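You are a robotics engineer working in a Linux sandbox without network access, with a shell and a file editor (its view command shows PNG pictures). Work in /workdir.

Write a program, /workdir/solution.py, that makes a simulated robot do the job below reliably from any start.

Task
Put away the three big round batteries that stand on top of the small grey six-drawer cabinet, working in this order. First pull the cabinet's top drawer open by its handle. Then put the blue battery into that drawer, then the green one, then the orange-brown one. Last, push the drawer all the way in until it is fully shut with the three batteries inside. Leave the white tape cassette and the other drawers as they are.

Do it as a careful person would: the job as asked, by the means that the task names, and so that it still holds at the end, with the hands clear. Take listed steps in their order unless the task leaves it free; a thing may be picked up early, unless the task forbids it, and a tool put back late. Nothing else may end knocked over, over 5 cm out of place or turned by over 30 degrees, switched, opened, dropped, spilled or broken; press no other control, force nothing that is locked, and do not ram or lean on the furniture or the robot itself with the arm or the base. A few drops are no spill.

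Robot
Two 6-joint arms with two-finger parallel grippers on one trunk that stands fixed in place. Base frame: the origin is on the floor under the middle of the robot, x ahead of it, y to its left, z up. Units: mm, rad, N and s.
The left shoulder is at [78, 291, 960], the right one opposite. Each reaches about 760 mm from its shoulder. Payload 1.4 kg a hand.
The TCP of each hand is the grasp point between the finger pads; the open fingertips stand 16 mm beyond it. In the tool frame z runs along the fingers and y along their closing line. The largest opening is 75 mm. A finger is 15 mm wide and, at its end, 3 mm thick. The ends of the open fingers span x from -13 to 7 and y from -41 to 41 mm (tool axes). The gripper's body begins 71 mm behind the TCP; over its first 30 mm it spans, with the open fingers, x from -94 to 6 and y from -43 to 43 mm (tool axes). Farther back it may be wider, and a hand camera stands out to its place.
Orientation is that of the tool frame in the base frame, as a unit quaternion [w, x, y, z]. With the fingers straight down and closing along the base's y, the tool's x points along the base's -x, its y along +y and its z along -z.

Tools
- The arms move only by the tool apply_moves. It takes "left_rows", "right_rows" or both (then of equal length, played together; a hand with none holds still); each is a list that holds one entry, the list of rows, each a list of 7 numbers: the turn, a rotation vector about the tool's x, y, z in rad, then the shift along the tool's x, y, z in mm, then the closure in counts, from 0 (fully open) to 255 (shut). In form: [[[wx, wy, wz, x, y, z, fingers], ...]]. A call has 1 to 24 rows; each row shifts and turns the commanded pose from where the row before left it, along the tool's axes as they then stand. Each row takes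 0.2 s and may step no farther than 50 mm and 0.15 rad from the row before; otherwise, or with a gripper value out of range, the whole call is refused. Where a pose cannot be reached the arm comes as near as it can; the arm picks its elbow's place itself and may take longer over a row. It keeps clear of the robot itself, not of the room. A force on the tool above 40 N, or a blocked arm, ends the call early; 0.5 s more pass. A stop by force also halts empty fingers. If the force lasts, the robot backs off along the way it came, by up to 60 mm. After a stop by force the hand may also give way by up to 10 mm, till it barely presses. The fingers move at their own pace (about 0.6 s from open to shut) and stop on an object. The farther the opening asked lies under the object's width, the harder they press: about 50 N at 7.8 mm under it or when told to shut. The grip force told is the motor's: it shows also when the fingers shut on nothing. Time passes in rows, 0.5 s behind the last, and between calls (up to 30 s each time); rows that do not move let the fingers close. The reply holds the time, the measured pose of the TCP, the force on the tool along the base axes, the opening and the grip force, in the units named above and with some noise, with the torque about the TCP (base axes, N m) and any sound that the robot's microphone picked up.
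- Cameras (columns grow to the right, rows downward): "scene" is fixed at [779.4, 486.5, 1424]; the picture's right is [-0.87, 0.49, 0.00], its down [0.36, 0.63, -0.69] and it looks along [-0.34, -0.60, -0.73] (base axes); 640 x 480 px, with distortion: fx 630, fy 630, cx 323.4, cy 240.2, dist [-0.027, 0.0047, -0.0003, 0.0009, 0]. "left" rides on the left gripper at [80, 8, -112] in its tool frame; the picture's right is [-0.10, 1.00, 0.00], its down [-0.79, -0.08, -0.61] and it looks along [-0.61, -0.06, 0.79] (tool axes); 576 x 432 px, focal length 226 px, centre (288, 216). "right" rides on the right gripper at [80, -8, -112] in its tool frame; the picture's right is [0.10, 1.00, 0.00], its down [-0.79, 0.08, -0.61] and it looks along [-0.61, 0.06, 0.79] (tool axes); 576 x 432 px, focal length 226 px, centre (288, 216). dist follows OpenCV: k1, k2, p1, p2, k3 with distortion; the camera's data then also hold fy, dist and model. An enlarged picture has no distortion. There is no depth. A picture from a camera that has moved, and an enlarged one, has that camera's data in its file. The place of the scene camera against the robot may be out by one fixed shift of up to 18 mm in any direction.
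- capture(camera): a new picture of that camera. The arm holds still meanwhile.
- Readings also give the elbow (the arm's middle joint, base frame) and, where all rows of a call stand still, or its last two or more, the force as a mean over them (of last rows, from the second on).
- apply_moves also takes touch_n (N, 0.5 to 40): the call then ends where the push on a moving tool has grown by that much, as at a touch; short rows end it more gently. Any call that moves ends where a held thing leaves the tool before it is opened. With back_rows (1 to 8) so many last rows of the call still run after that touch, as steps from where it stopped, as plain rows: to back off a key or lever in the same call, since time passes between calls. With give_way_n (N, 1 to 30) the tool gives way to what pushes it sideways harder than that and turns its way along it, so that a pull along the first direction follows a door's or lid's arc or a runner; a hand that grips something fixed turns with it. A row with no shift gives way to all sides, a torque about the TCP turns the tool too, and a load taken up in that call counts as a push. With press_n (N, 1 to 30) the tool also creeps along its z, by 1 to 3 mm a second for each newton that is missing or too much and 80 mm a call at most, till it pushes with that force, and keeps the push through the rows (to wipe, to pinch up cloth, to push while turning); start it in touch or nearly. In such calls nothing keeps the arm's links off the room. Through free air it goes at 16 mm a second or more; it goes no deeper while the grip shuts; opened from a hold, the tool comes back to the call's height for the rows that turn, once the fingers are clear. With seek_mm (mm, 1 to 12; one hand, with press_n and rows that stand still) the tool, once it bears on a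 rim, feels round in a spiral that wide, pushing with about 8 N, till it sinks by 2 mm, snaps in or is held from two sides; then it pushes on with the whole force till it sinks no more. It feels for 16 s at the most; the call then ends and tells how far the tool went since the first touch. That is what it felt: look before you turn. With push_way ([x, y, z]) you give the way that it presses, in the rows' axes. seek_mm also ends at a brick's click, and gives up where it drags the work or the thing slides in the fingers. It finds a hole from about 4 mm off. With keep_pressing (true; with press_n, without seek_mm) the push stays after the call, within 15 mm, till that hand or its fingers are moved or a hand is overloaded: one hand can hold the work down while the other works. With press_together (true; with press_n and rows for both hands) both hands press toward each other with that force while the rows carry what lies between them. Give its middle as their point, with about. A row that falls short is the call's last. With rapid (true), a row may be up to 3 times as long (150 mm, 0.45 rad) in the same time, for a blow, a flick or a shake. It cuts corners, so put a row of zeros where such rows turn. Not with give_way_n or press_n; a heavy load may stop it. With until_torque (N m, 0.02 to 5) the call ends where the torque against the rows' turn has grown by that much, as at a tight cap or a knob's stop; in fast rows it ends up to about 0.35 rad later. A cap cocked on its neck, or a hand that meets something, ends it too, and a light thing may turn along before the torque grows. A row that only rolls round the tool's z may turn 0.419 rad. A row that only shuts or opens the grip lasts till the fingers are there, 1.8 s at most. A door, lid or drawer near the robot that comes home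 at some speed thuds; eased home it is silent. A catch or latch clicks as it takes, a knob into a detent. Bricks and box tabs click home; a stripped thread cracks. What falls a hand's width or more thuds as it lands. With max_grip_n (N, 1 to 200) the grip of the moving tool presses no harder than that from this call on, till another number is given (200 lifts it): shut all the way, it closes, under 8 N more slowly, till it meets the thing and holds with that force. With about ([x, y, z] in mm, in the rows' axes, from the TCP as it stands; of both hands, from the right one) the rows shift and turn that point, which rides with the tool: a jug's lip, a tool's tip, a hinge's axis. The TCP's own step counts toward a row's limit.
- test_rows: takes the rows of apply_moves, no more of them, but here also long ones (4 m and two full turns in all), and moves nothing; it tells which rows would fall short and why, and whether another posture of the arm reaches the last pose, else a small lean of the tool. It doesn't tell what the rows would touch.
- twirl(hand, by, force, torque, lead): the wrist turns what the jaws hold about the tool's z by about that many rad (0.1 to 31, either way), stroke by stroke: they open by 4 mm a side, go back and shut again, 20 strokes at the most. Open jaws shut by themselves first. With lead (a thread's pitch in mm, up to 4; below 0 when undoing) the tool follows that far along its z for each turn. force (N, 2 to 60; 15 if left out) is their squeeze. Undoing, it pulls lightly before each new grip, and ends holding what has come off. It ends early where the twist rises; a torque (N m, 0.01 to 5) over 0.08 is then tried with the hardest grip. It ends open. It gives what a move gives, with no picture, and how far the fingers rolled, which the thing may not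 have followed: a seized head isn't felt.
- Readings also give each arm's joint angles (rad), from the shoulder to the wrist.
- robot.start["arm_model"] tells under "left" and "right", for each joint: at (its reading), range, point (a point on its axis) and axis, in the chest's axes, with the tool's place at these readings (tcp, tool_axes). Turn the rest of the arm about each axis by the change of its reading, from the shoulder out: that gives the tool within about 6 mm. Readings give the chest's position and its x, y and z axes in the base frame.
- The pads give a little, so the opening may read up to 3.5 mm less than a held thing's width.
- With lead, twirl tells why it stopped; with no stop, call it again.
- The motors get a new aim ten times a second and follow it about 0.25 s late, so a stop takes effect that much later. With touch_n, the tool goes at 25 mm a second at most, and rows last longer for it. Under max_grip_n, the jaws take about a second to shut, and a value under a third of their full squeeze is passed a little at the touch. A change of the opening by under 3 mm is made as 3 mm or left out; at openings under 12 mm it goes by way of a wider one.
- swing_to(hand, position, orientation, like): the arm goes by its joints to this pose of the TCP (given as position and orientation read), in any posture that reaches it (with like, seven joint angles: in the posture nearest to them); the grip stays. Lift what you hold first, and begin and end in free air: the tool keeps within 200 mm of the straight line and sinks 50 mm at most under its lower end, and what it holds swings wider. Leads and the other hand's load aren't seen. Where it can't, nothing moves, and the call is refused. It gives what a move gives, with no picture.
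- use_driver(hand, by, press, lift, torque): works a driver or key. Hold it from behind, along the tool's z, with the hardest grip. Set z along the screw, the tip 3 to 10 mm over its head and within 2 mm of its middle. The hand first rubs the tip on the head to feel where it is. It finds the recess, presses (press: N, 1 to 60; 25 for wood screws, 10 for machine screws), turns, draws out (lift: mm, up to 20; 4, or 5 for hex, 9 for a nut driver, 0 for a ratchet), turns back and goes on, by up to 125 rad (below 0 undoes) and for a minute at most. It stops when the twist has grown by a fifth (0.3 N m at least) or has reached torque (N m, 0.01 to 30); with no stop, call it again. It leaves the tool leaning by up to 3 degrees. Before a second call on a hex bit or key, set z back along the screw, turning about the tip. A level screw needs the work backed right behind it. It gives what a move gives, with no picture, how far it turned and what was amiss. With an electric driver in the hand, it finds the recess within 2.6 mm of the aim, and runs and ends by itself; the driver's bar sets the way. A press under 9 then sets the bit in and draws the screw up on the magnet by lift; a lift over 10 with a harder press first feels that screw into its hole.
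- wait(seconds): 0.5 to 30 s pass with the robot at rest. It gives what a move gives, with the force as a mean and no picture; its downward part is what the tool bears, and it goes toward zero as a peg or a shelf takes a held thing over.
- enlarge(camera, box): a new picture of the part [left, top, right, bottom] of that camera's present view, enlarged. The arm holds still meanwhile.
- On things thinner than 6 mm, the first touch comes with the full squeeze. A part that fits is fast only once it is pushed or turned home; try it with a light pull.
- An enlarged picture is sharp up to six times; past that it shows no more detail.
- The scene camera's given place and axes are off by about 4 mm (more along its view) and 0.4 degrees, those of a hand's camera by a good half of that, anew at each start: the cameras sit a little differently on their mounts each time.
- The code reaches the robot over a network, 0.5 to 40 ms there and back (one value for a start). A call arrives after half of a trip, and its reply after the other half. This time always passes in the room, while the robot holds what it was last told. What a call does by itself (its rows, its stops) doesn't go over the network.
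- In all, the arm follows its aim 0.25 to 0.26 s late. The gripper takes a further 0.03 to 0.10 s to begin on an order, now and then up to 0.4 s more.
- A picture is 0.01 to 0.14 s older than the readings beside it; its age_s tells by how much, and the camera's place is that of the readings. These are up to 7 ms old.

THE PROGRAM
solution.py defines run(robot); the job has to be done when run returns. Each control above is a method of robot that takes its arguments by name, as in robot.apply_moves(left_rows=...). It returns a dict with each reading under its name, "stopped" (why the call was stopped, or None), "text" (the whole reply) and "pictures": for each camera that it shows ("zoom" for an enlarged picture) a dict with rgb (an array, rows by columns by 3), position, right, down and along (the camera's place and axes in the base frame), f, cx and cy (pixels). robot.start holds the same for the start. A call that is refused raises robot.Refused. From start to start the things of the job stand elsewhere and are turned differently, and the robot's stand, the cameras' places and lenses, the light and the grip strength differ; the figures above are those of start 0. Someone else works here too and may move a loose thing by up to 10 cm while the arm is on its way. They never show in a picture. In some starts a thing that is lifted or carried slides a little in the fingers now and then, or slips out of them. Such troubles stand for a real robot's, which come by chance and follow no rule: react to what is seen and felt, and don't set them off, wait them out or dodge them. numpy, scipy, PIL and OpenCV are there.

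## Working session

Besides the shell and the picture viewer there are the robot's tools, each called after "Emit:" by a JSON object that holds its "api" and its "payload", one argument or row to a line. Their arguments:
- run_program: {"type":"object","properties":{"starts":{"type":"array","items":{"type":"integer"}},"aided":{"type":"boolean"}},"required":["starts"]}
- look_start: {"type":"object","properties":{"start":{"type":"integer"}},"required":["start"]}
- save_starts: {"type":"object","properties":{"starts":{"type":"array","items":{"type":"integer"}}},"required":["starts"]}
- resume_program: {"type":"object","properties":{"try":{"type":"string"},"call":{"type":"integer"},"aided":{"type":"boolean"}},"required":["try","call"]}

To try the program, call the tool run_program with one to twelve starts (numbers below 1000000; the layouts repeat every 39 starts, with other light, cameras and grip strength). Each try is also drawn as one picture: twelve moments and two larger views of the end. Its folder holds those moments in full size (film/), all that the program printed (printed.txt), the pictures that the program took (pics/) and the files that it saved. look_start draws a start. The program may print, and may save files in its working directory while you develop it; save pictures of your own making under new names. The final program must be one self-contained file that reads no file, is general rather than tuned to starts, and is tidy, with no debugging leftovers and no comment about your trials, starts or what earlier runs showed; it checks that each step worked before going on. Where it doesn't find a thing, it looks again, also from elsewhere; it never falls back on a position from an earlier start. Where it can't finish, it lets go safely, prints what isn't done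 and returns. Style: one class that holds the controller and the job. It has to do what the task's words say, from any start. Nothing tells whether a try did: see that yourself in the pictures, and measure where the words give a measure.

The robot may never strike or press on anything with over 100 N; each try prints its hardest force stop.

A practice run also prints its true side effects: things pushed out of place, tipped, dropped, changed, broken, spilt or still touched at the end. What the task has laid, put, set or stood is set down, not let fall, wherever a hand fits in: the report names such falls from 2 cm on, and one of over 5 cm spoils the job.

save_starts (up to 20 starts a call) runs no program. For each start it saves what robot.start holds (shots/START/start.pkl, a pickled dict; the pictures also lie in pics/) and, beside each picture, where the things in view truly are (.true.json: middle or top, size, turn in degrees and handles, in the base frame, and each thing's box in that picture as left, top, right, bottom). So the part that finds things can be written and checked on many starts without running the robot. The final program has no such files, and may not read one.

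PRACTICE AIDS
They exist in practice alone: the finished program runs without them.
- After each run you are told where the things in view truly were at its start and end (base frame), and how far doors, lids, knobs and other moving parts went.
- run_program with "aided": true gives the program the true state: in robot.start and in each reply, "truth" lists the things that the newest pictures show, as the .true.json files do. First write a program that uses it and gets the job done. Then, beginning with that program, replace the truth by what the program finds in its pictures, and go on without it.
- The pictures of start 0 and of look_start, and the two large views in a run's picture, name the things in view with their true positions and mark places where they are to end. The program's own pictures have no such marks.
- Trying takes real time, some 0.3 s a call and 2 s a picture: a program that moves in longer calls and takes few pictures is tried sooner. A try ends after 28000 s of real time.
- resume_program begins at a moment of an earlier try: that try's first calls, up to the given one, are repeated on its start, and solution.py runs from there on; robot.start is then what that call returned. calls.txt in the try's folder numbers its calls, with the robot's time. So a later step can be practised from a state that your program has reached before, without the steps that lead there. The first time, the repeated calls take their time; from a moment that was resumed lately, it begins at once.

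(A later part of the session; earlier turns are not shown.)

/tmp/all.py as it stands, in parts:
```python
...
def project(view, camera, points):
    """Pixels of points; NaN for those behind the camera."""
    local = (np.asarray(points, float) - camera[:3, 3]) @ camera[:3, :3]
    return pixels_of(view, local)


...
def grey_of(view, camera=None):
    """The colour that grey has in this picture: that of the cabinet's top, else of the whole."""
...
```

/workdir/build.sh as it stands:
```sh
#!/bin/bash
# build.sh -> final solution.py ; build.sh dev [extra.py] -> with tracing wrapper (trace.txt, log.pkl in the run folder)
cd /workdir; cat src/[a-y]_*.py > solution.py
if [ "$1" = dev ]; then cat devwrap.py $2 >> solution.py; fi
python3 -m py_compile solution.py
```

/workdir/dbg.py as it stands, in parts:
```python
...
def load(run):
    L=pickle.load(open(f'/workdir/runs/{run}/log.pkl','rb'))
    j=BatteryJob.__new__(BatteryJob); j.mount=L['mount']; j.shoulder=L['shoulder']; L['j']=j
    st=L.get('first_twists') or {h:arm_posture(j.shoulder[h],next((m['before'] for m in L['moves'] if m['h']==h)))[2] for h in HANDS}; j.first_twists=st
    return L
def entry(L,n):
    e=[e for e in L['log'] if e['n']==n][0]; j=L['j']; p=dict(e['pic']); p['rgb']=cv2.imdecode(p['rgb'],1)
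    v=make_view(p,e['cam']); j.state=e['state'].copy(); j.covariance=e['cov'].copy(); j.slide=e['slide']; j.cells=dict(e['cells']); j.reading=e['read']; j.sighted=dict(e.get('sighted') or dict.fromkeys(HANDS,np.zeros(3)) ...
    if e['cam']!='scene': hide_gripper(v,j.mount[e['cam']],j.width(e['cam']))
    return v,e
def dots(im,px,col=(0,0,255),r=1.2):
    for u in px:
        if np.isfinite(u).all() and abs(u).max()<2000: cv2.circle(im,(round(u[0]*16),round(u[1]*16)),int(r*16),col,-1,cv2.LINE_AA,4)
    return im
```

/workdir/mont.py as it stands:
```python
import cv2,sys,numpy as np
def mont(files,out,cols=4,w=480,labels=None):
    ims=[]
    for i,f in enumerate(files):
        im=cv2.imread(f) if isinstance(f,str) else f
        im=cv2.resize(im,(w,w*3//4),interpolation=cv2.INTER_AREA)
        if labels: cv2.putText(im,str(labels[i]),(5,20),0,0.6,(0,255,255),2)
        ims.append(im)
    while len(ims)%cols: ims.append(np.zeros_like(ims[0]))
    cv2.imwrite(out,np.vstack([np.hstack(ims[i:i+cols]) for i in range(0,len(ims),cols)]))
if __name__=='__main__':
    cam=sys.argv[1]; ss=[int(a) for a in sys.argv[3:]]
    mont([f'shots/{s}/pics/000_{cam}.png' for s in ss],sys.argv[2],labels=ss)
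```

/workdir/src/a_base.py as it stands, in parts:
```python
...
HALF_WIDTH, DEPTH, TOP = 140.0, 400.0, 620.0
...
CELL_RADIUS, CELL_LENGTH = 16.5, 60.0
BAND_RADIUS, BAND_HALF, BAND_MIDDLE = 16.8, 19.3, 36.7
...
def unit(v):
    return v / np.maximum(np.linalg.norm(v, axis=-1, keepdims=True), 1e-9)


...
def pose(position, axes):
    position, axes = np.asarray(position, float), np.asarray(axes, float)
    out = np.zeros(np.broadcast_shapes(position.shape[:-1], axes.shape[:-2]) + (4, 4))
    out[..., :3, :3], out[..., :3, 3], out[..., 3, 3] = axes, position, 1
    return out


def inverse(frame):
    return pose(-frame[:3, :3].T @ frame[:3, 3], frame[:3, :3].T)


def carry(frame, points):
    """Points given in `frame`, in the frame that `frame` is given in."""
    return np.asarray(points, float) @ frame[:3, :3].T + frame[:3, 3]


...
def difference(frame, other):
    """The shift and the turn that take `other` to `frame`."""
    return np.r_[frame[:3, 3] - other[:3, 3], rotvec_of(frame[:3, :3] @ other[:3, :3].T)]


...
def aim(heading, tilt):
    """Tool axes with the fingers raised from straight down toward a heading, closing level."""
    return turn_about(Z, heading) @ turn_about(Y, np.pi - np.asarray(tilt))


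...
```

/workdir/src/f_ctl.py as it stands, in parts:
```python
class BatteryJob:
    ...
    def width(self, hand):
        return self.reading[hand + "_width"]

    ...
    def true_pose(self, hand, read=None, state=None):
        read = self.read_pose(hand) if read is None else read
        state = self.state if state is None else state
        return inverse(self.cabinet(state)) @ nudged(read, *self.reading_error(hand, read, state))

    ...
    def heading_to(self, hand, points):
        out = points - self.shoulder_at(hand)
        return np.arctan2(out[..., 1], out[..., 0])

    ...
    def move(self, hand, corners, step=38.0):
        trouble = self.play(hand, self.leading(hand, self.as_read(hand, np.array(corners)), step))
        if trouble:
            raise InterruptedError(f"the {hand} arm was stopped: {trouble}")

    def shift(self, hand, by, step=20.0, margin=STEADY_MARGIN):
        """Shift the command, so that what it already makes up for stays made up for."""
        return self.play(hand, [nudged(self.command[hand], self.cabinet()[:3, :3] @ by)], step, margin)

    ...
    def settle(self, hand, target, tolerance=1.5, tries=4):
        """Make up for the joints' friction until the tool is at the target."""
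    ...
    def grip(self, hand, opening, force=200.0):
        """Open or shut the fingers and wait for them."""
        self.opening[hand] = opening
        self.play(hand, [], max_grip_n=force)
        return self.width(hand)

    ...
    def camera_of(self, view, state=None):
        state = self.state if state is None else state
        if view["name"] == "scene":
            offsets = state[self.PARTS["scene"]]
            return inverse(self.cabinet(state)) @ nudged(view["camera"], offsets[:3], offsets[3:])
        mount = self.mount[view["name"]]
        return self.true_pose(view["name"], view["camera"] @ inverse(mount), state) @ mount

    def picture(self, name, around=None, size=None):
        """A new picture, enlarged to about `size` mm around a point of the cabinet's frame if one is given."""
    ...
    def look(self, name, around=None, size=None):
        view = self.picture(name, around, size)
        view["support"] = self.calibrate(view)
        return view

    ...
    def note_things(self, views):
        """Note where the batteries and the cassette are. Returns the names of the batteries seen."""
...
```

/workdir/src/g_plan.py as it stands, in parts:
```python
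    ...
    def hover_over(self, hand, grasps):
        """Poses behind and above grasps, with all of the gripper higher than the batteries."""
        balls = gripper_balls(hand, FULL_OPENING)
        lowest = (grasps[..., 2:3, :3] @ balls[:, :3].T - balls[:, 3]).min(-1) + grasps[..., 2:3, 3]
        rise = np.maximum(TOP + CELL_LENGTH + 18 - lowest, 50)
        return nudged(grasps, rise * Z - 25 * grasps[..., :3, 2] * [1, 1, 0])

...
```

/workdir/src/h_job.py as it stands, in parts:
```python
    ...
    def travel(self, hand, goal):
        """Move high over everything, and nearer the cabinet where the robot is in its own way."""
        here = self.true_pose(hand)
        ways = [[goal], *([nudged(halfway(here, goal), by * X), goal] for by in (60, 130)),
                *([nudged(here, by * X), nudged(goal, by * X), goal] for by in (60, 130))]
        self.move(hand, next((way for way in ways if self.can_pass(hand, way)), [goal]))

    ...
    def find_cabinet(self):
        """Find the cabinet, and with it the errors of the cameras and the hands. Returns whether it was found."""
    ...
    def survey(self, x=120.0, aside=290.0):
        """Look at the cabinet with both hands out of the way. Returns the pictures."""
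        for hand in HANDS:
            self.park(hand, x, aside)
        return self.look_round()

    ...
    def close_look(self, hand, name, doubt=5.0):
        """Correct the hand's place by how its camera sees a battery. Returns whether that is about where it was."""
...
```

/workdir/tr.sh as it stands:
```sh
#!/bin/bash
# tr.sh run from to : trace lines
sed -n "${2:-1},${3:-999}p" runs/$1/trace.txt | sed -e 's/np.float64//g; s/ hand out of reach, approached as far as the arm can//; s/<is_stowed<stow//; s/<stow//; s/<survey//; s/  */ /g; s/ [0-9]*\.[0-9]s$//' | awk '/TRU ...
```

Emit:
{"api": "run_program", "payload": {
  "starts": [25,35,30,40,49,55],
  "aided": true
}}

```text
start 25: the program ran to its end; ended at 229 s after 179 calls; force stops 0; side effects: none; picture: runs/041_start25/film.png
truly, at the start (base frame, mm): top manuals cabinet drawer middle [698.0, 30.0, 537.0], slid to 0.0 (shut 0.0, open 315.0); d cell middle [674.0, 12.0, 650.0], turned -162.0 degrees; d cell middle [705.0, 132.0, 650.0], turned 23.0 degrees; d cell middle [639.0, 82.0, 650.0], turned -112.0 degrees; dehumidifier power button middle [612.0, -415.0, 920.0], slid to -0.0 (shut 0.0, open 4.0)
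truly, at the end (base frame, mm): top manuals cabinet drawer middle [698.0, 30.0, 537.0], slid to 0.0 (shut 0.0, open 315.0); d cell middle [777.0, 76.0, 545.0], turned -161.0 degrees; d cell middle [695.0, 52.0, 545.0], turned -47.0 degrees; d cell middle [741.0, -20.0, 545.0], turned -134.0 degrees; dehumidifier power button middle [612.0, -415.0, 920.0], slid to -0.0 (shut 0.0, open 4.0); furnace burner door middle [298.0, 643.0, 1160.0], turned to 0.0 degrees (shut 0.0, open 100.0)
truly, parts that move: top manuals cabinet drawer slides from 0 (shut) to 315 (open) mm: 0 at the start, 0 to 245.3 on the way, 0 at the end; dehumidifier power button slides from 0 (shut) to 4 (open) mm: -0 at the start, -0 to -0 on the way, -0 at the end; furnace burner door turns from 0 (shut) to 100 (open) degrees: 0 at the start, 0 to 0 on the way, 0 at the end; second manuals cabinet drawer slides from 0 (shut) to 315 (open) mm: 0 at the start, 0 to 0 on the way, 0 at the end; third manuals cabinet drawer slides from 0 (shut) to 315 (open) mm: 0 at the start, 0 to 0 on the way, 0 at the end; fourth manuals cabinet drawer slides from 0 (shut) to 315 (open) mm: 0 at the start, 0 to 0 on the way, 0 at the end; fifth manuals cabinet drawer slides from 0 (shut) to 315 (open) mm: 0 at the start, 0 to 0 on the way, 0 at the end; furnace service switch turns from 0 (shut) to 50 (open) degrees: 50 at the start, 50 to 50 on the way, 50 at the end
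Done: open the top drawer.
Done: put the blue battery in.
Done: put the green battery in.
Done: put the orange-brown battery in.
Done: shut the drawer.

start 35: the program ran to its end; ended at 259 s after 203 calls; force stops 0; side effects: none; picture: runs/041_start35/film.png
truly, at the start (base frame, mm): top manuals cabinet drawer middle [698.0, 30.0, 537.0], slid to 0.0 (shut 0.0, open 315.0); d cell middle [709.0, 8.0, 650.0], turned -42.0 degrees; d cell middle [643.0, 154.0, 650.0], turned -1.0 degrees; d cell middle [628.0, -29.0, 650.0], turned 97.0 degrees; dehumidifier power button middle [612.0, -415.0, 920.0], slid to -0.0 (shut 0.0, open 4.0)
truly, at the end (base frame, mm): top manuals cabinet drawer middle [698.0, 30.0, 537.0], slid to 0.0 (shut 0.0, open 315.0); d cell middle [737.0, 8.0, 545.0], turned 18.0 degrees; d cell middle [737.0, 63.0, 545.0], turned -65.0 degrees; d cell middle [686.0, 65.0, 545.0], turned 58.0 degrees; dehumidifier power button middle [612.0, -415.0, 920.0], slid to -0.0 (shut 0.0, open 4.0); furnace burner door middle [298.0, 643.0, 1160.0], turned to 0.0 degrees (shut 0.0, open 100.0)
truly, parts that move: top manuals cabinet drawer slides from 0 (shut) to 315 (open) mm: 0 at the start, 0 to 235.2 on the way, 0 at the end; dehumidifier power button slides from 0 (shut) to 4 (open) mm: -0 at the start, -0 to -0 on the way, -0 at the end; furnace service switch turns from 0 (shut) to 50 (open) degrees: 50 at the start, 50 to 50 on the way, 50 at the end; second manuals cabinet drawer slides from 0 (shut) to 315 (open) mm: 0 at the start, 0 to 0 on the way, 0 at the end; third manuals cabinet drawer slides from 0 (shut) to 315 (open) mm: 0 at the start, 0 to 0 on the way, 0 at the end; fourth manuals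 cabinet drawer slides from 0 (shut) to 315 (open) mm: 0 at the start, 0 to 0 on the way, 0 at the end; fifth manuals cabinet drawer slides from 0 (shut) to 315 (open) mm: 0 at the start, 0 to 0 on the way, 0 at the end; furnace burner door turns from 0 (shut) to 100 (open) degrees: 0 at the start, 0 to 0 on the way, 0 at the end
Done: open the top drawer.
Done: put the blue battery in.
Done: put the green battery in.
Done: put the orange-brown battery in.
Done: shut the drawer.

start 30: the program ran to its end; ended at 243 s after 193 calls; force stops 0; side effects: none; picture: runs/041_start30/film.png
truly, at the start (base frame, mm): top manuals cabinet drawer middle [698.0, -20.0, 537.0], slid to 0.0 (shut 0.0, open 315.0); d cell middle [728.0, -129.0, 650.0], turned -93.0 degrees; d cell middle [723.0, 90.0, 650.0], turned 9.0 degrees; d cell middle [719.0, 30.0, 650.0], turned 129.0 degrees; dehumidifier power button middle [612.0, -465.0, 920.0], slid to -0.0 (shut 0.0, open 4.0)
truly, at the end (base frame, mm): top manuals cabinet drawer middle [698.0, -20.0, 537.0], slid to 0.0 (shut 0.0, open 315.0); d cell middle [763.0, -71.0, 545.0], turned 125.0 degrees; dehumidifier power button middle [612.0, -465.0, 920.0], slid to -0.0 (shut 0.0, open 4.0); humidity dial middle [605.0, -670.0, 912.0], turned to 70.0 degrees (shut 0.0, open 140.0); furnace burner door middle [298.0, 593.0, 1160.0], turned to 0.0 degrees (shut 0.0, open 100.0)
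truly, parts that move: top manuals cabinet drawer slides from 0 (shut) to 315 (open) mm: 0 at the start, 0 to 240.7 on the way, 0 at the end; dehumidifier power button slides from 0 (shut) to 4 (open) mm: -0 at the start, -0 to -0 on the way, -0 at the end; furnace burner door turns from 0 (shut) to 100 (open) degrees: 0 at the start, 0 to 0 on the way, 0 at the end; humidity dial turns from 0 (shut) to 140 (open) degrees: 70 at the start, 70 to 70 on the way, 70 at the end; second manuals cabinet drawer slides from 0 (shut) to 315 (open) mm: 0 at the start, 0 to 0 on the way, 0 at the end; third manuals cabinet drawer slides from 0 (shut) to 315 (open) mm: 0 at the start, 0 to 0 on the way, 0 at the end; fourth manuals cabinet drawer slides from 0 (shut) to 315 (open) mm: 0 at the start, 0 to 0 on the way, 0 at the end; fifth manuals cabinet drawer slides from 0 (shut) to 315 (open) mm: 0 at the start, 0 to 0 on the way, 0 at the end
Done: open the top drawer.
Done: put the blue battery in.
Done: put the green battery in.
Done: put the orange-brown battery in.
Done: shut the drawer.

start 40: the program ran to its end; ended at 150 s after 135 calls; force stops 0; side effects: none; picture: runs/041_start40/film.png
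truly, at the start (base frame, mm): top manuals cabinet drawer middle [698.0, -70.0, 537.0], slid to 0.0 (shut 0.0, open 315.0); d cell middle [789.0, -197.0, 650.0], turned 92.0 degrees; d cell middle [621.0, -68.0, 650.0], turned 101.0 degrees; d cell middle [632.0, 19.0, 650.0], turned 133.0 degrees; dehumidifier power button middle [612.0, -515.0, 920.0], slid to -0.0 (shut 0.0, open 4.0)
truly, at the end (base frame, mm): top manuals cabinet drawer middle [449.0, -70.0, 537.0], slid to 248.6 (shut 0.0, open 315.0); d cell middle [805.0, -187.0, 650.0], turned 78.0 degrees; top manuals cabinet drawer inside top [522.0, -70.0, 516.0], turned -90.0 degrees; d cell middle [621.0, -68.0, 650.0], turned 101.0 degrees; d cell middle [632.0, 19.0, 650.0], turned 133.0 degrees; dehumidifier power button middle [612.0, -515.0, 920.0], slid to -0.0 (shut 0.0, open 4.0); furnace service switch middle [475.0, 498.0, 780.0], turned to 50.0 degrees (shut 0.0, open 50.0); furnace burner door middle [298.0, 543.0, 1160.0], turned to 0.0 degrees (shut 0.0, open 100.0)
truly, parts that move: top manuals cabinet drawer slides from 0 (shut) to 315 (open) mm: 0 at the start, 0 to 248.6 on the way, 248.6 at the end; dehumidifier power button slides from 0 (shut) to 4 (open) mm: -0 at the start, -0 to -0 on the way, -0 at the end; furnace burner door turns from 0 (shut) to 100 (open) degrees: 0 at the start, 0 to 0 on the way, 0 at the end; second manuals cabinet drawer slides from 0 (shut) to 315 (open) mm: 0 at the start, 0 to 0 on the way, 0 at the end; third manuals cabinet drawer slides from 0 (shut) to 315 (open) mm: 0 at the start, 0 to 0 on the way, 0 at the end; fourth manuals cabinet drawer slides from 0 (shut) to 315 (open) mm: 0 at the start, 0 to 0 on the way, 0 at the end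; fifth manuals cabinet drawer slides from 0 (shut) to 315 (open) mm: 0 at the start, 0 to 0 on the way, 0 at the end; furnace service switch turns from 0 (shut) to 50 (open) degrees: 50 at the start, 50 to 50 on the way, 50 at the end
Done: open the top drawer.
An attempt was broken off: the blue battery cannot be reached.
An attempt was broken off: the blue battery cannot be reached.
An attempt was broken off: the blue battery cannot be reached.
An attempt was broken off: the blue battery cannot be reached.
An attempt was broken off: the blue battery cannot be reached.
An attempt was broken off: the blue battery cannot be reached.
An attempt was broken off: the blue battery cannot be reached.
An attempt was broken off: the blue battery cannot be reached.
An attempt was broken off: the blue battery cannot be reached.
An attempt was broken off: the blue battery cannot be reached.
Not done: put the blue battery in; put the green battery in; put the orange-brown battery in; shut the drawer.

start 49: the program ran to its end; ended at 263 s after 206 calls; force stops 0; side effects: none; picture: runs/041_start49/film.png
truly, at the start (base frame, mm): top manuals cabinet drawer middle [698.0, 30.0, 537.0], slid to 0.0 (shut 0.0, open 315.0); d cell middle [705.0, 6.0, 650.0], turned 174.0 degrees; d cell middle [758.0, -67.0, 650.0], turned 51.0 degrees; d cell middle [634.0, 66.0, 650.0], turned -134.0 degrees; dehumidifier power button middle [612.0, -415.0, 920.0], slid to -0.0 (shut 0.0, open 4.0)
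truly, at the end (base frame, mm): top manuals cabinet drawer middle [698.0, 30.0, 537.0], slid to 0.0 (shut 0.0, open 315.0); d cell middle [769.0, -17.0, 545.0], turned 164.0 degrees; d cell middle [732.0, 72.0, 545.0], turned 30.0 degrees; d cell middle [698.0, -34.0, 545.0], turned 171.0 degrees; dehumidifier power button middle [612.0, -415.0, 920.0], slid to -0.0 (shut 0.0, open 4.0); furnace burner door middle [298.0, 643.0, 1160.0], turned to 0.0 degrees (shut 0.0, open 100.0)
truly, parts that move: top manuals cabinet drawer slides from 0 (shut) to 315 (open) mm: 0 at the start, 0 to 237.1 on the way, 0 at the end; dehumidifier power button slides from 0 (shut) to 4 (open) mm: -0 at the start, -0 to -0 on the way, -0 at the end; second manuals cabinet drawer slides from 0 (shut) to 315 (open) mm: 0 at the start, 0 to 0 on the way, 0 at the end; third manuals cabinet drawer slides from 0 (shut) to 315 (open) mm: 0 at the start, 0 to 0 on the way, 0 at the end; fourth manuals cabinet drawer slides from 0 (shut) to 315 (open) mm: 0 at the start, 0 to 0 on the way, 0 at the end; fifth manuals cabinet drawer slides from 0 (shut) to 315 (open) mm: 0 at the start, 0 to 0 on the way, 0 at the end; furnace service switch turns from 0 (shut) to 50 (open) degrees: 50 at the start, 50 to 50 on the way, 50 at the end; humidity dial turns from 0 (shut) to 140 (open) degrees: 70 at the start, 70 to 70 on the way, 70 at the end
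Done: open the top drawer.
Done: put the blue battery in.
Done: put the green battery in.
Done: put the orange-brown battery in.
Done: shut the drawer.

start 55: the program ran to its end; ended at 258 s after 232 calls; force stops 0; side effects: none; picture: runs/041_start55/film.png
truly, at the start (base frame, mm): top manuals cabinet drawer middle [648.0, -170.0, 537.0], slid to 0.0 (shut 0.0, open 315.0); d cell middle [716.0, -147.0, 650.0], turned 177.0 degrees; d cell middle [783.0, -166.0, 650.0], turned 167.0 degrees; d cell middle [770.0, -97.0, 650.0], turned 155.0 degrees; dehumidifier power button middle [562.0, -615.0, 920.0], slid to -0.0 (shut 0.0, open 4.0)
truly, at the end (base frame, mm): top manuals cabinet drawer middle [429.0, -170.0, 537.0], slid to 218.3 (shut 0.0, open 315.0); d cell middle [487.0, -122.0, 545.0], turned -156.0 degrees; top manuals cabinet drawer inside top [503.0, -170.0, 516.0], turned -90.0 degrees; d cell middle [455.0, -214.0, 545.0], turned 106.0 degrees; d cell middle [787.0, -97.0, 650.0], turned 173.0 degrees; dehumidifier power button middle [562.0, -615.0, 920.0], slid to -0.0 (shut 0.0, open 4.0); furnace service switch middle [425.0, 398.0, 780.0], turned to 50.0 degrees (shut 0.0, open 50.0); furnace burner door middle [248.0, 443.0, 1160.0], turned to 0.0 degrees (shut 0.0, open 100.0)
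truly, parts that move: top manuals cabinet drawer slides from 0 (shut) to 315 (open) mm: 0 at the start, 0 to 221.4 on the way, 218.3 at the end; dehumidifier power button slides from 0 (shut) to 4 (open) mm: -0 at the start, -0 to -0 on the way, -0 at the end; furnace burner door turns from 0 (shut) to 100 (open) degrees: 0 at the start, 0 to 0 on the way, 0 at the end; furnace service switch turns from 0 (shut) to 50 (open) degrees: 50 at the start, 50 to 50 on the way, 50 at the end; second manuals cabinet drawer slides from 0 (shut) to 315 (open) mm: 0 at the start, 0 to 0 on the way, 0 at the end; third manuals cabinet drawer slides from 0 (shut) to 315 (open) mm: 0 at the start, 0 to 0 on the way, 0 at the end; fourth manuals cabinet drawer slides from 0 (shut) to 315 (open) mm: 0 at the start, 0 to 0 on the way, 0 at the end; fifth manuals cabinet drawer slides from 0 (shut) to 315 (open) mm: 0 at the start, 0 to 0 on the way, 0 at the end
Done: open the top drawer.
Done: put the blue battery in.
Done: put the green battery in.
An attempt was broken off: the orange-brown battery cannot be reached.
An attempt was broken off: the orange-brown battery cannot be reached.
An attempt was broken off: the orange-brown battery cannot be reached.
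An attempt was broken off: the orange-brown battery cannot be reached.
An attempt was broken off: the orange-brown battery cannot be reached.
An attempt was broken off: the orange-brown battery cannot be reached.
An attempt was broken off: the orange-brown battery cannot be reached.
An attempt was broken off: the orange-brown battery cannot be reached.
An attempt was broken off: the orange-brown battery cannot be reached.
An attempt was broken off: the orange-brown battery cannot be reached.
An attempt was broken off: the orange-brown battery cannot be reached.
Not done: put the orange-brown battery in; shut the drawer.
```

```bash
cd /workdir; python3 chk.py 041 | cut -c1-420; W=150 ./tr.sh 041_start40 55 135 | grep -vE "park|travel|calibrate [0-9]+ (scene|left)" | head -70
```

```text
041_start25 | OK | ['r59:30.5', 'l49:30.8', 'l38:32.5'] | weak1 F26 catch24/6
041_start30 | OK | ['r59:30.9', 'l63b10n:31.2', 'l63b12S:30.9'] | weak1 F24 catch22/6 | 146:o moved (139, 50, 650)->(155, 43, 667)
041_start35 | OK | ['r44:30.5', 'r68b12S:30.2', 'l38:31.7', 'r38:32.2'] | weak1 F22 catch20/5 | 99:b moved (128, -20, 650)->(141, -13, 666)
041_start40 | ?? 248.6 [(225, -117, 650, 0), (41, 2, 650, 0), (52, 89, 650, 0)] | ['r70b1S:30.7', 'r70b-6S:30.7'] | weak0 F16 catch15/4 | 72:bend_wrist<pick_st stopped in row 10 (right hand): the held thing left the tool; the comm | 73:still_held False | 101:bend_wrist<pick_st stopped in row 14 (right hand): the held thing left the tool; the comm | 101:b moved (213, -121, 650)->(225, -117, 650) | 102:still_held False
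041_start49 | OK | ['l63b10:31.3', 'r70b1S:30.6', 'r38:30.2', 'l38:30.6'] | weak1 F22 catch15/4
041_start55 | ?? 218.3 [(-43, 48, 545, 0), (-75, -44, 545, 0), (257, 73, 650, 0)] | ['r54:31.1', 'r70b2nS:30.8', 'r18:30.2', 'r70b2S:23.0'] | weak0 F28 catch27/7 | 122:g moved (253, 3, 650)->(265, 5, 668) | 193:o moved (240, 73, 650)->(257, 73, 650) | 199:plan_pick None | 199:plan_pick None | 199:plan_pick None | 199:plan_pick None | 199:plan_pick None | 199:plan_pick None | 199:plan_pick None | 199:plan_pick None | 
 > calibrate 48 right 32 [ 1.2 -1.3 3.1] [-1. 0.5 -0.4 1.2 -1.9 2. ]
 > note_things b[ 209.8 -127.1 650. ] g?[ 40.8 2.5 650. ] o[ 50.7 86.8 650.1] cass [279. -46. 640.]
 > close_look True [ 173.4 -136.4 750.9] az 11 tilt 70 s [ 2.5 0.5 -1.5]
 > plan_pick right [ 195.6 -129.8 681.2] az 11 tilt 70 bite 1 open 75 room 0 lim [3.9] b m47
51 64.3 r 7 move<pick_stretched<pick [ 186.1 -133.4 715.2] F [-8 -2 3] w 74.9
52 67.3 r 12 shift<pick_stretched<pick [ 210.3 -129.2 716.8] F [-8 -1 4] w 74.9
 > close_look True [ 211.5 -129. 716.8] az 11 tilt 72 s [ 3.6 0.7 -1.6]
55 70.4 r 7 shift<lower_by_sight<pick_stretched<pick [ 208.1 -127.7 703.2] F [-12 -2 7] w 74.9
 > close_look True [ 207.1 -128.3 701.2] az 11 tilt 72 s [ 3.5 0.3 -1.4]
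58 73.2 r 6 shift<lower_by_sight<pick_stretched<pick [ 203.4 -128.3 688. ] F [-1 0 1] w 74.9
 > close_look True [ 203.2 -128.6 687.8] az 11 tilt 72 s [ 3.3 0. -1.5]
61 75.8 r 5 bend_wrist<lower_by_sight<pick_stretched<pick [ 200.4 -128.8 682.9] F [-2 0 2] w 74.9
 > close_look True [ 200.2 -128.2 682.8] az 11 tilt 71 s [ 3.2 0.5 -1.6]
64 78.2 r 4 bend_wrist<lower_by_sight<pick_stretched<pick [ 200.9 -127.9 684.1] F [-8 -2 4] w 74.9
 > close_look True [ 200.8 -127.8 684.6] az 11 tilt 71 s [ 3.1 0.6 -1.3]
67 80.6 r 4 bend_wrist<lower_by_sight<pick_stretched<pick [ 199.1 -128.6 681.2] F [-7 -1 4] w 74.9
 > close_look True [ 198.9 -128.2 681.3] az 11 tilt 70 s [ 3. 1. -1.3]
70 83.2 r 4 grip<shut_on<pick_stretched<pick [ 199.2 -128.5 681.3] F [-1 0 2] w 44.9
71 85.5 r 4 grip<shut_on<pick_stretched<pick [ 197.7 -129.1 678.5] F [-6 -1 3] w 30.7
 TRUTH 71 {'slide': 248.6, 'cells': [(211, -124, 650, 1), (41, 2, 650, 0), (52, 89, 650, 0)]}
72 88.1 r 14 bend_wrist<pick_stretched<pick [ 208.9 -126.5 698.9] F [2 0 0] w 23.8 stopped in row 10 (right hand): the held thing left the tool; the c
 TRUTH 72 {'slide': 248.6, 'cells': [(214, -123, 650, 0), (41, 2, 650, 0), (52, 89, 650, 0)]}
73 91.4 r 14 shift<pick_stretched<pick [ 175.1 -130.8 711.2] F [ 6 1 -4] w 23.8
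 > still_held False
 > calibrate 79 right 117 [1.5 0.1 3. ] [-1. 0.5 -0.3 1.1 -2. 2. ]
 > note_things b[ 213.6 -124.2 649.9] g[ 40.6 2.4 650. ] o[ 51.7 88.8 650. ] cass [279.1 -46. 640. ]
 > plan_pick right [ 195.1 -127.8 681.2] az 11 tilt 70 bite -4 open 75 room -0 lim [2.5] b m30
82 104.4 r 4 move<hover<pick [ 169.5 -133.7 749.6] F [-7 0 3] w 74.9
 > calibrate 83 right 31 [ 1.4 -0.2 3.1] [-1. 0.5 -0.3 1.1 -2. 1.9]
 > note_things b[ 215.5 -122.6 650.1] g?[ 40.6 2.4 650. ] o[ 50.7 86.8 650.1] cass [281.1 -46.7 640. ]
 > close_look True [ 173. -133.3 748.1] az 11 tilt 69 s [ 3.5 0.9 -1.7]
 > plan_pick right [ 195.2 -126.6 681.4] az 11 tilt 70 bite -6 open 75 room -0 lim [4.5] b m23
86 107.1 r 7 move<pick_stretched<pick [ 184.6 -129.5 712.4] F [-7 -1 4] w 74.9
87 110.0 r 12 shift<pick_stretched<pick [ 210.3 -125.3 715.6] F [-8 -1 4] w 74.9
 > close_look True [ 211.4 -125.3 715.7] az 11 tilt 72 s [ 4.5 0.9 -1.6]
90 113.0 r 7 shift<lower_by_sight<pick_stretched<pick [ 207. -124.8 701.8] F [-3 -1 4] w 74.9
 > close_look True [ 207.2 -124.6 701.8] az 11 tilt 72 s [ 4.7 1.1 -1.5]
93 115.9 r 6 shift<lower_by_sight<pick_stretched<pick [ 203.8 -124.5 689.3] F [-6 -1 5] w 74.9
 > close_look True [ 203.4 -125.1 688.8] az 11 tilt 72 s [ 4.4 0.5 -1.4]
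96 118.5 r 5 bend_wrist<lower_by_sight<pick_stretched<pick [ 198.9 -125.8 680. ] F [0 0 1] w 74.9
 > close_look True [ 198.2 -125.8 679.8] az 11 tilt 70 s [ 3.7 0.5 -1.7]
99 121.1 r 4 grip<shut_on<pick_stretched<pick [ 197.2 -126. 677.5] F [ 5 1 -1] w 44.9
100 123.4 r 4 grip<shut_on<pick_stretched<pick [ 197.7 -126.1 678.5] F [4 0 0] w 30.7
 TRUTH 100 {'slide': 248.6, 'cells': [(213, -121, 650, 0), (41, 2, 650, 0), (52, 89, 650, 0)]}
101 127.1 r 14 bend_wrist<pick_stretched<pick [ 215.5 -121.9 715. ] F [ 2 -1 -1] w 23.1 stopped in row 14 (right hand): the held thing left the tool; 
 TRUTH 101 {'slide': 248.6, 'cells': [(225, -117, 650, 0), (41, 2, 650, 0), (52, 89, 650, 0)]}
102 130.4 r 14 shift<pick_stretched<pick [ 182.8 -126. 725.4] F [ 7 1 -3] w 23.1
 > still_held False
 > calibrate 108 right 120 [1.5 0.1 3. ] [-1. 0.5 -0.3 1.1 -2. 1.9]
 > note_things b[ 223.7 -118.1 650. ] g[ 40.4 2.1 650. ] o[ 51.6 88. 650. ] cass [279.1 -46. 640. ]
 > plan_pick None
 > calibrate 111 right 120 [ 1.4 -0. 2.8] [-1. 0.5 -0.3 1.1 -2. 1.9]
 > note_things b[ 223.7 -118.4 649.9] g[ 40.2 2.2 650. ] o[ 51.6 88.7 650. ] cass [279.1 -46. 640. ]
 > plan_pick None
 > calibrate 114 right 120 [1.6 0.1 2.7] [-1. 0.5 -0.3 1.1 -2. 1.9]
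 > note_things b[ 223.9 -118.3 649.9] g[ 40.3 2.1 649.9] o[ 51.5 89. 650. ] cass [279.1 -46. 640. ]
 > plan_pick None
 > calibrate 117 right 120 [1.6 0.1 2.6] [-1. 0.5 -0.3 1.1 -2. 1.9]
 > note_things b[ 224.1 -118.2 649.9] g[ 40.4 2. 650. ] o[ 51.8 89. 650. ] cass [279. -46. 640.]
 > plan_pick None
 > calibrate 120 right 123 [1.6 0.1 2.5] [-1. 0.5 -0.3 1.1 -2. 1.9]
 > note_things b[ 224.4 -117.9 650. ] g[ 40.5 1.9 650. ] o[ 51.4 88.4 650. ] cass [279. -46. 640.]
```

```bash
cd /workdir && grep -n "" runs/041_start55/trace.txt | sed -n '/:9[0-9] .*hover/,$p' | grep -E "pick|close_look|TRUTH|still_held|note_things" | grep -vE "travel" | sed -e 's/<stow//; s/  */ /g; s/ [0-9]*\.[0-9]s$//; s/^[0-9]*://' | cut -c1-140 | head -90
```

```text
97 115.5 r 4 move<hover<pick [218. -4. 752.] F [-6 -1 2] w 58.0
 > note_things b[-47.3 47.5 546.2] g[255.2 5. 649.5] o[243.3 76.2 649.5] cass [333.5 0.5 640. ]
 > close_look True [220.2 -4. 752.4] az 10 tilt 70 s [ 2.1 0.3 -1.8]
 > plan_pick right [242.1 2.7 680.7] az 10 tilt 70 bite 2 open 58 room 0 lim [6.6] g m37
101 118.5 r 7 move<pick_stretched<pick [231.1 -1. 714.5] F [-7 -1 4] w 58.0
102 121.2 r 11 shift<pick_stretched<pick [261. 3.6 717.3] F [-8 -1 4] w 58.0
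 > close_look True [260.6 4.5 717.2] az 10 tilt 73 s [ 1.8 1.2 -1.8]
105 124.3 r 7 shift<lower_by_sight<pick_stretched<pick [256.1 4.3 703.1] F [-2 -1 2] w 58.0
 > close_look True [255.9 3.5 703. ] az 10 tilt 72 s [ 1.8 0.5 -1.8]
108 127.3 r 7 shift<lower_by_sight<pick_stretched<pick [249.5 3.6 684.7] F [-7 -2 4] w 58.0
 > close_look True [249.3 2.7 684.6] az 10 tilt 72 s [ 1.4 -0.5 -1.9]
111 129.8 r 4 bend_wrist<lower_by_sight<pick_stretched<pick [248.5 3.8 683.4] F [-7 -2 4] w 58.0
 > close_look True [248.5 4. 683.3] az 10 tilt 71 s [ 1.5 -0.3 -2.1]
114 132.2 r 4 bend_wrist<lower_by_sight<pick_stretched<pick [247.8 4.5 682.2] F [-6 -2 3] w 58.0
 > close_look True [247.6 4.4 682.3] az 10 tilt 71 s [ 1.3 -0.5 -2. ]
117 134.6 r 4 bend_wrist<lower_by_sight<pick_stretched<pick [245.8 4.1 678.4] F [-3 -2 2] w 58.0
 > close_look True [245.6 4.1 678. ] az 10 tilt 71 s [ 1.1 -0.5 -2.4]
120 137.2 r 4 grip<shut_on<pick_stretched<pick [245.5 4.1 677.8] F [ 4 1 -2] w 45.0
121 139.6 r 4 grip<shut_on<pick_stretched<pick [244.3 3.9 675.8] F [0 0 0] w 30.8
 TRUTH 121 {'slide': 221.4, 'cells': [(-46, 48, 545, 0), (253, 3, 650, 0), (240, 73, 650, 0)]}
122 142.9 r 14 bend_wrist<pick_stretched<pick [253.6 5.3 692.7] F [ 5 1 -3] w 30.8
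 TRUTH 122 {'slide': 221.4, 'cells': [(-46, 48, 545, 0), (265, 5, 668, 6), (240, 73, 650, 0)]}
123 146.1 r 13 shift<pick_stretched<pick [221.1 -0.9 706.3] F [ 8 1 -6] w 30.8
 TRUTH 123 {'slide': 221.4, 'cells': [(-46, 48, 545, 0), (233, -1, 680, 5), (240, 73, 650, 0)]}
 > still_held True [15.2 -2.2 15.2] tilt -66.4
 TRUTH 126 {'slide': 221.4, 'cells': [(-46, 48, 545, 0), (32, -110, 679, 5), (240, 73, 650, 0)]}
 > still_held True [15.4 -2.5 14.6] tilt -66.2
 TRUTH 129 {'slide': 221.4, 'cells': [(-46, 48, 545, 0), (41, -105, 652, 5), (240, 73, 650, 0)]}
 TRUTH 130 {'slide': 221.4, 'cells': [(-46, 48, 545, 0), (43, -105, 652, 5), (240, 73, 650, 0)]}
 TRUTH 131 {'slide': 221.4, 'cells': [(-46, 48, 545, 0), (44, -104, 653, 5), (240, 73, 650, 0)]}
 TRUTH 132 {'slide': 221.4, 'cells': [(-46, 48, 545, 0), (47, -103, 655, 5), (240, 73, 650, 0)]}
 TRUTH 133 {'slide': 221.4, 'cells': [(-46, 48, 545, 0), (47, -104, 651, 5), (240, 73, 650, 0)]}
 TRUTH 134 {'slide': 221.4, 'cells': [(-46, 48, 545, 0), (51, -103, 651, 4), (240, 73, 650, 0)]}
 TRUTH 135 {'slide': 221.4, 'cells': [(-46, 48, 545, 0), (50, -101, 650, 0), (240, 73, 650, 0)]}
 > note_things b[-47.4 46.8 546.2] g[ 49.8 -101.1 649.9] o[239.9 73. 650. ] cass [333.3 0.6 640. ]
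 > plan_pick right [ 49.8 -101.1 664.7] az -1 tilt 18 bite 16 open 75 room 45 lim [4.5] g m143
144 172.8 r 5 move<hover<pick [ 38.6 -101.8 713.4] F [-6 0 1] w 74.9
 > note_things b[-47.2 47.6 546.2] g[ 50.2 -100.5 649.1] o?[239.9 73. 650. ] cass [333.6 0.6 640. ]
 > close_look True [ 37.8 -102.3 713.1] az -2 tilt 17 s [-2.7 -0.1 1.9]
 > plan_pick right [ 50.2 -100.5 663.9] az -1 tilt 18 bite 16 open 75 room 45 lim [3.7] g m143
148 176.0 r 8 move<pick [ 49.8 -101.7 671.9] F [-6 -1 3] w 74.9
 > close_look True [ 51.4 -101.5 668.9] az -1 tilt 18 s [-1.1 0. -1.1]
150 177.4 r 4 settle<pick [ 50.6 -100.9 664.1] F [-3 -1 2] w 74.9
151 179.1 r 4 grip<shut_on<pick [ 53.5 -101. 663.9] F [-2 0 3] w 30.2
 TRUTH 151 {'slide': 221.4, 'cells': [(-46, 48, 545, 0), (50, -103, 650, 1), (240, 73, 650, 0)]}
 TRUTH 152 {'slide': 221.4, 'cells': [(-46, 48, 545, 0), (38, -104, 660, 2), (240, 73, 650, 0)]}
 TRUTH 153 {'slide': 221.4, 'cells': [(-46, 48, 545, 0), (37, -104, 679, 3), (240, 73, 650, 0)]}
 > still_held True [ 5. -2. 6.4] tilt -21.8
 TRUTH 156 {'slide': 221.4, 'cells': [(-46, 48, 545, 0), (-90, -48, 666, 2), (240, 73, 650, 0)]}
 > still_held True [ 5.7 -2.2 4.5] tilt -22.5
 TRUTH 159 {'slide': 221.4, 'cells': [(-46, 48, 545, 0), (-88, -47, 549, 3), (240, 73, 650, 0)]}
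 TRUTH 160 {'slide': 221.4, 'cells': [(-46, 48, 545, 0), (-79, -44, 551, 5), (240, 73, 650, 0)]}
 TRUTH 161 {'slide': 221.0, 'cells': [(-45, 48, 545, 0), (-80, -44, 547, 4), (240, 73, 650, 0)]}
 TRUTH 162 {'slide': 218.3, 'cells': [(-43, 48, 545, 0), (-77, -44, 547, 5), (240, 73, 650, 0)]}
 TRUTH 163 {'slide': 218.3, 'cells': [(-43, 48, 545, 0), (-75, -44, 545, 0), (240, 73, 650, 0)]}
 > note_things b[-44.7 46.4 546.2] g[-76.3 -45. 546. ] o[239.3 72.5 650. ] cass [333.4 0.7 640. ]
 > note_things b[-44.8 47.2 546.2] g[-76.4 -44.6 546. ] o[239.1 71.9 650. ] cass [334.1 0.4 640. ]
 > plan_pick right [227.2 68.6 681.3] az 15 tilt 70 bite 3 open 75 room 0 lim [5.4] o m43
175 210.1 r 4 move<hover<pick [203.6 61.2 751.7] F [-6 -2 3] w 75.1
 > note_things b[-43.7 47.6 546.2] g[-76.6 -45.8 546.1] o[239.3 71.8 650. ] cass [333.5 0.5 640. ]
 > close_look True [201.5 59.7 751.8] az 16 tilt 70 s [-1.8 -1.9 -0.6]
 > plan_pick right [227.2 68.5 681.3] az 15 tilt 70 bite 2 open 75 room 0 lim [4.3] o m42
179 212.8 r 7 move<pick_stretched<pick [215.6 63.7 712.9] F [-6 -2 4] w 75.1
180 215.8 r 12 shift<pick_stretched<pick [242.9 70.5 716.7] F [-8 -2 4] w 75.1
 > close_look True [242.3 71.2 717.2] az 16 tilt 73 s [-2.5 -1.3 -0.1]
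183 218.8 r 7 shift<lower_by_sight<pick_stretched<pick [237.4 70.7 702. ] F [-2 0 3] w 75.1
 > close_look True [237.8 70.1 701.9] az 16 tilt 72 s [-2.1 -2. -0.2]
186 221.8 r 7 shift<lower_by_sight<pick_stretched<pick [232.5 69.5 689.3] F [3 0 0] w 75.1
 > close_look True [232.4 68.9 689. ] az 16 tilt 72 s [-2.1 -2.6 -0.5]
189 224.5 r 5 bend_wrist<lower_by_sight<pick_stretched<pick [228.3 68.1 681.7] F [-10 -4 6] w 75.1
 > close_look True [228.5 67.8 682. ] az 16 tilt 71 s [-2. -3. -0.6]
192 227.1 r 4 grip<shut_on<pick_stretched<pick [228.6 68. 681.9] F [ 2 0 -1] w 45.0
193 229.7 r 4 grip<shut_on<pick_stretched<pick [228.2 68.1 681.2] F [ 4 1 -1] w 23.0
 TRUTH 193 {'slide': 218.3, 'cells': [(-43, 48, 545, 0), (-75, -44, 545, 0), (257, 73, 650, 0)]}
194 231.4 r 4 grip<shut_on<pick_stretched<pick [228.1 68.3 681.3] F [3 0 0] w 74.7
195 234.7 r 14 bend_wrist<pick_stretched<pick [245.9 73.3 718. ] F [-6 -2 2] w 74.7
196 238.1 r 14 shift<pick_stretched<pick [211.7 63.4 729.5] F [ 6 1 -4] w 74.7
 > note_things b[-44.9 47.2 546.2] g[-76.6 -44.6 546. ] o[256.3 71.4 650. ] cass [333.3 0.7 640. ]
 > plan_pick None
 > note_things b[-44.9 46.8 546.2] g[-76.6 -44.9 546. ] o[256.7 72.4 650. ] cass [333.3 0.6 640. ]
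 > plan_pick None
 > note_things b[-44.8 46.8 546.2] g[-76.5 -44.8 546. ] o[257. 72.9 650. ] cass [333.3 0.6 640. ]
 > plan_pick None
 > note_things b[-45.2 47.2 546.2] g[-76.5 -44.6 546. ] o[257.2 72.9 650. ] cass [333.3 0.7 640. ]
 > plan_pick None
 > note_things b[-45. 47.2 546.2] g[-76.4 -44.5 546. ] o[257.3 72.8 650. ] cass [333.2 0.6 640. ]
 > plan_pick None
 > note_things b[-45. 47.2 546.2] g[-76.3 -44.3 546. ] o[256.1 71.9 650. ] cass [333.2 0.6 640. ]
 > plan_pick None
 > note_things b[-45. 47.2 546.2] g[-76.4 -44.7 546. ] o[257.7 72.8 650. ] cass [333.2 0.6 640. ]
```

```bash
cd /workdir && cat > t10.py <<'E'
from dbg import *
ims=[];lab=[]
for a in sys.argv[1:]:
    run,n=a.split(':'); L=load(run); v,e=entry(L,int(n)); j=L['j']; h=e['cam']; im=v['rgb'][...,::-1].copy()
    w=j.width(h)
    pts=np.array([(x,s*w/2,16) for x in (7,-2,-11) for s in (-1,1)]); dots(im,project(v,j.mount[h],pts),r=2)
    dots(im,project(v,j.mount[h],[[0,0,0],[0,0,16]]),(255,0,0),2)
    ims.append(im); lab.append(a[4:])
mont(ims,'v/a.png',cols=2,w=576,labels=lab)
E
python3 t10.py 041_start55:119 041_start55:191 041_start40:69 041_start40:98
```

```text
(no output)
```

View /workdir/v/a.png

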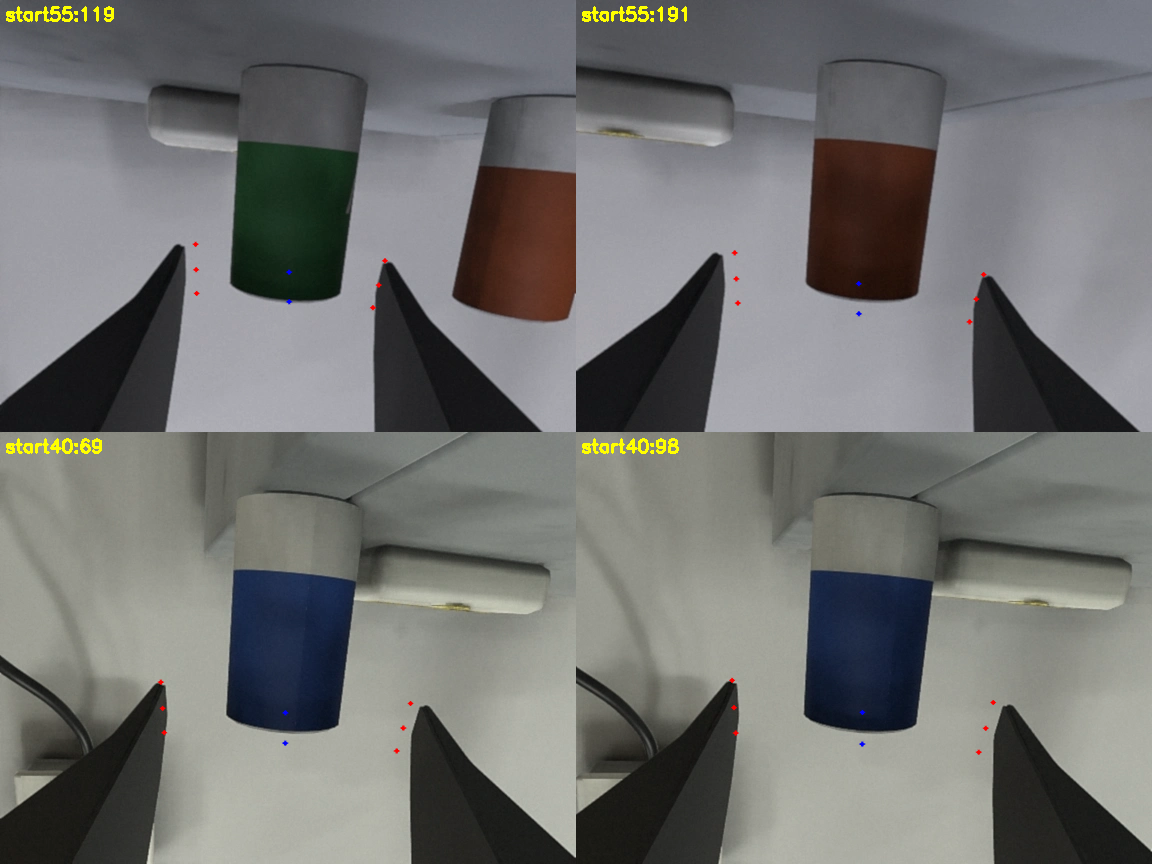

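```bash
cd /workdir
cat > x6.py <<'E'
def exact(s,j,name):
    t=[x for x in j.reading['truth'] if x['name']=='d cell']
    ps=[carry(inverse(s.C),x['centre']) for x in t]; i=np.argmin([np.linalg.norm(p-j.cells[name][:3,3]) for p in ps])
    return ps[i],t[i]['tilt']
def goto(j,hand,name,tilt,bite,depth,lat=0):
    j.note_things([j.picture('scene',np.array([200,0,TOP]),600),j.picture(hand)])
    c=j.cells[name]; ax=aim(j.heading_to(hand,c[:3,3]),np.radians(tilt)); out=unit(ax[:,2]*[1,1,0])
    T=pose(c[:3,3]+(CELL_LENGTH-BAND_MIDDLE-depth)*Z+bite*out-16*ax[:,2]+lat*ax[:,1],ax)
    j.move(hand,[T],10)
    for _ in range(3):
        ok=j.close_look(hand,name,6)
        if np.linalg.norm(difference(T,j.true_pose(hand))[:3])<1.0: break
        j.settle(hand,T,0.8,3)
    tip=carry(j.true_pose(hand),16*Z)-c[:3,3]
    return out,ax[:,1],f"{ok} bite {tip@out:5.1f} depth {CELL_LENGTH-BAND_MIDDLE-tip[2]:4.1f} lat {tip@ax[:,1]:4.1f}"
def exp(j,s):
    hand,name='left','orange-brown'
    j.find_cabinet(); j.note_things(j.survey()); v=j.look(hand); j.grey[hand]=grey_of(v,j.camera_of(v))
    c=j.cells[name]; ax=aim(j.heading_to(hand,c[:3,3]),np.radians(70))
    j.travel(hand,j.hover_over(hand,pose(c[:3,3]-16*ax[:,2]+15*Z,ax))); j.look(hand); j.opening[hand]=58
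    for depth,bite in [(8,4),(8,0),(8,-3),(8,-6),(3,4),(3,1),(3,-2),(3,-5),(0,4),(0,0),(12,0),(12,-4),(12,-7),(6,-1),(6,-4)]:
        out,side,txt=goto(j,hand,name,70,bite,depth)
        p0,_=exact(s,j,name); j.grip(hand,43); w=j.grip(hand,27,7); f=j.reading[hand+'_finger_force']; p1,t1=exact(s,j,name)
        j.reading=s.wait(seconds=2); w2=j.width(hand)
        j.shift(hand,14*Z-8*out,4); p2,t2=exact(s,j,name); w3=j.width(hand)
        j.shift(hand,-14*Z,4); j.grip(hand,58)
        print(txt,f'| w {w} {w2} {w3} f {f} shut {(p1-p0)@out:.1f},{(p1-p0)@side:.1f} t{t1} lift {(p2-p1)@out:.1f},{p2[2]-650:.1f} t{t2}')
        if exact(s,j,name)[1]>20: break
DEV_HOOK='j.run=lambda j=j,s=s: exp(j,s)'
E
./build.sh dev x6.py
```

```text
(no output)
```

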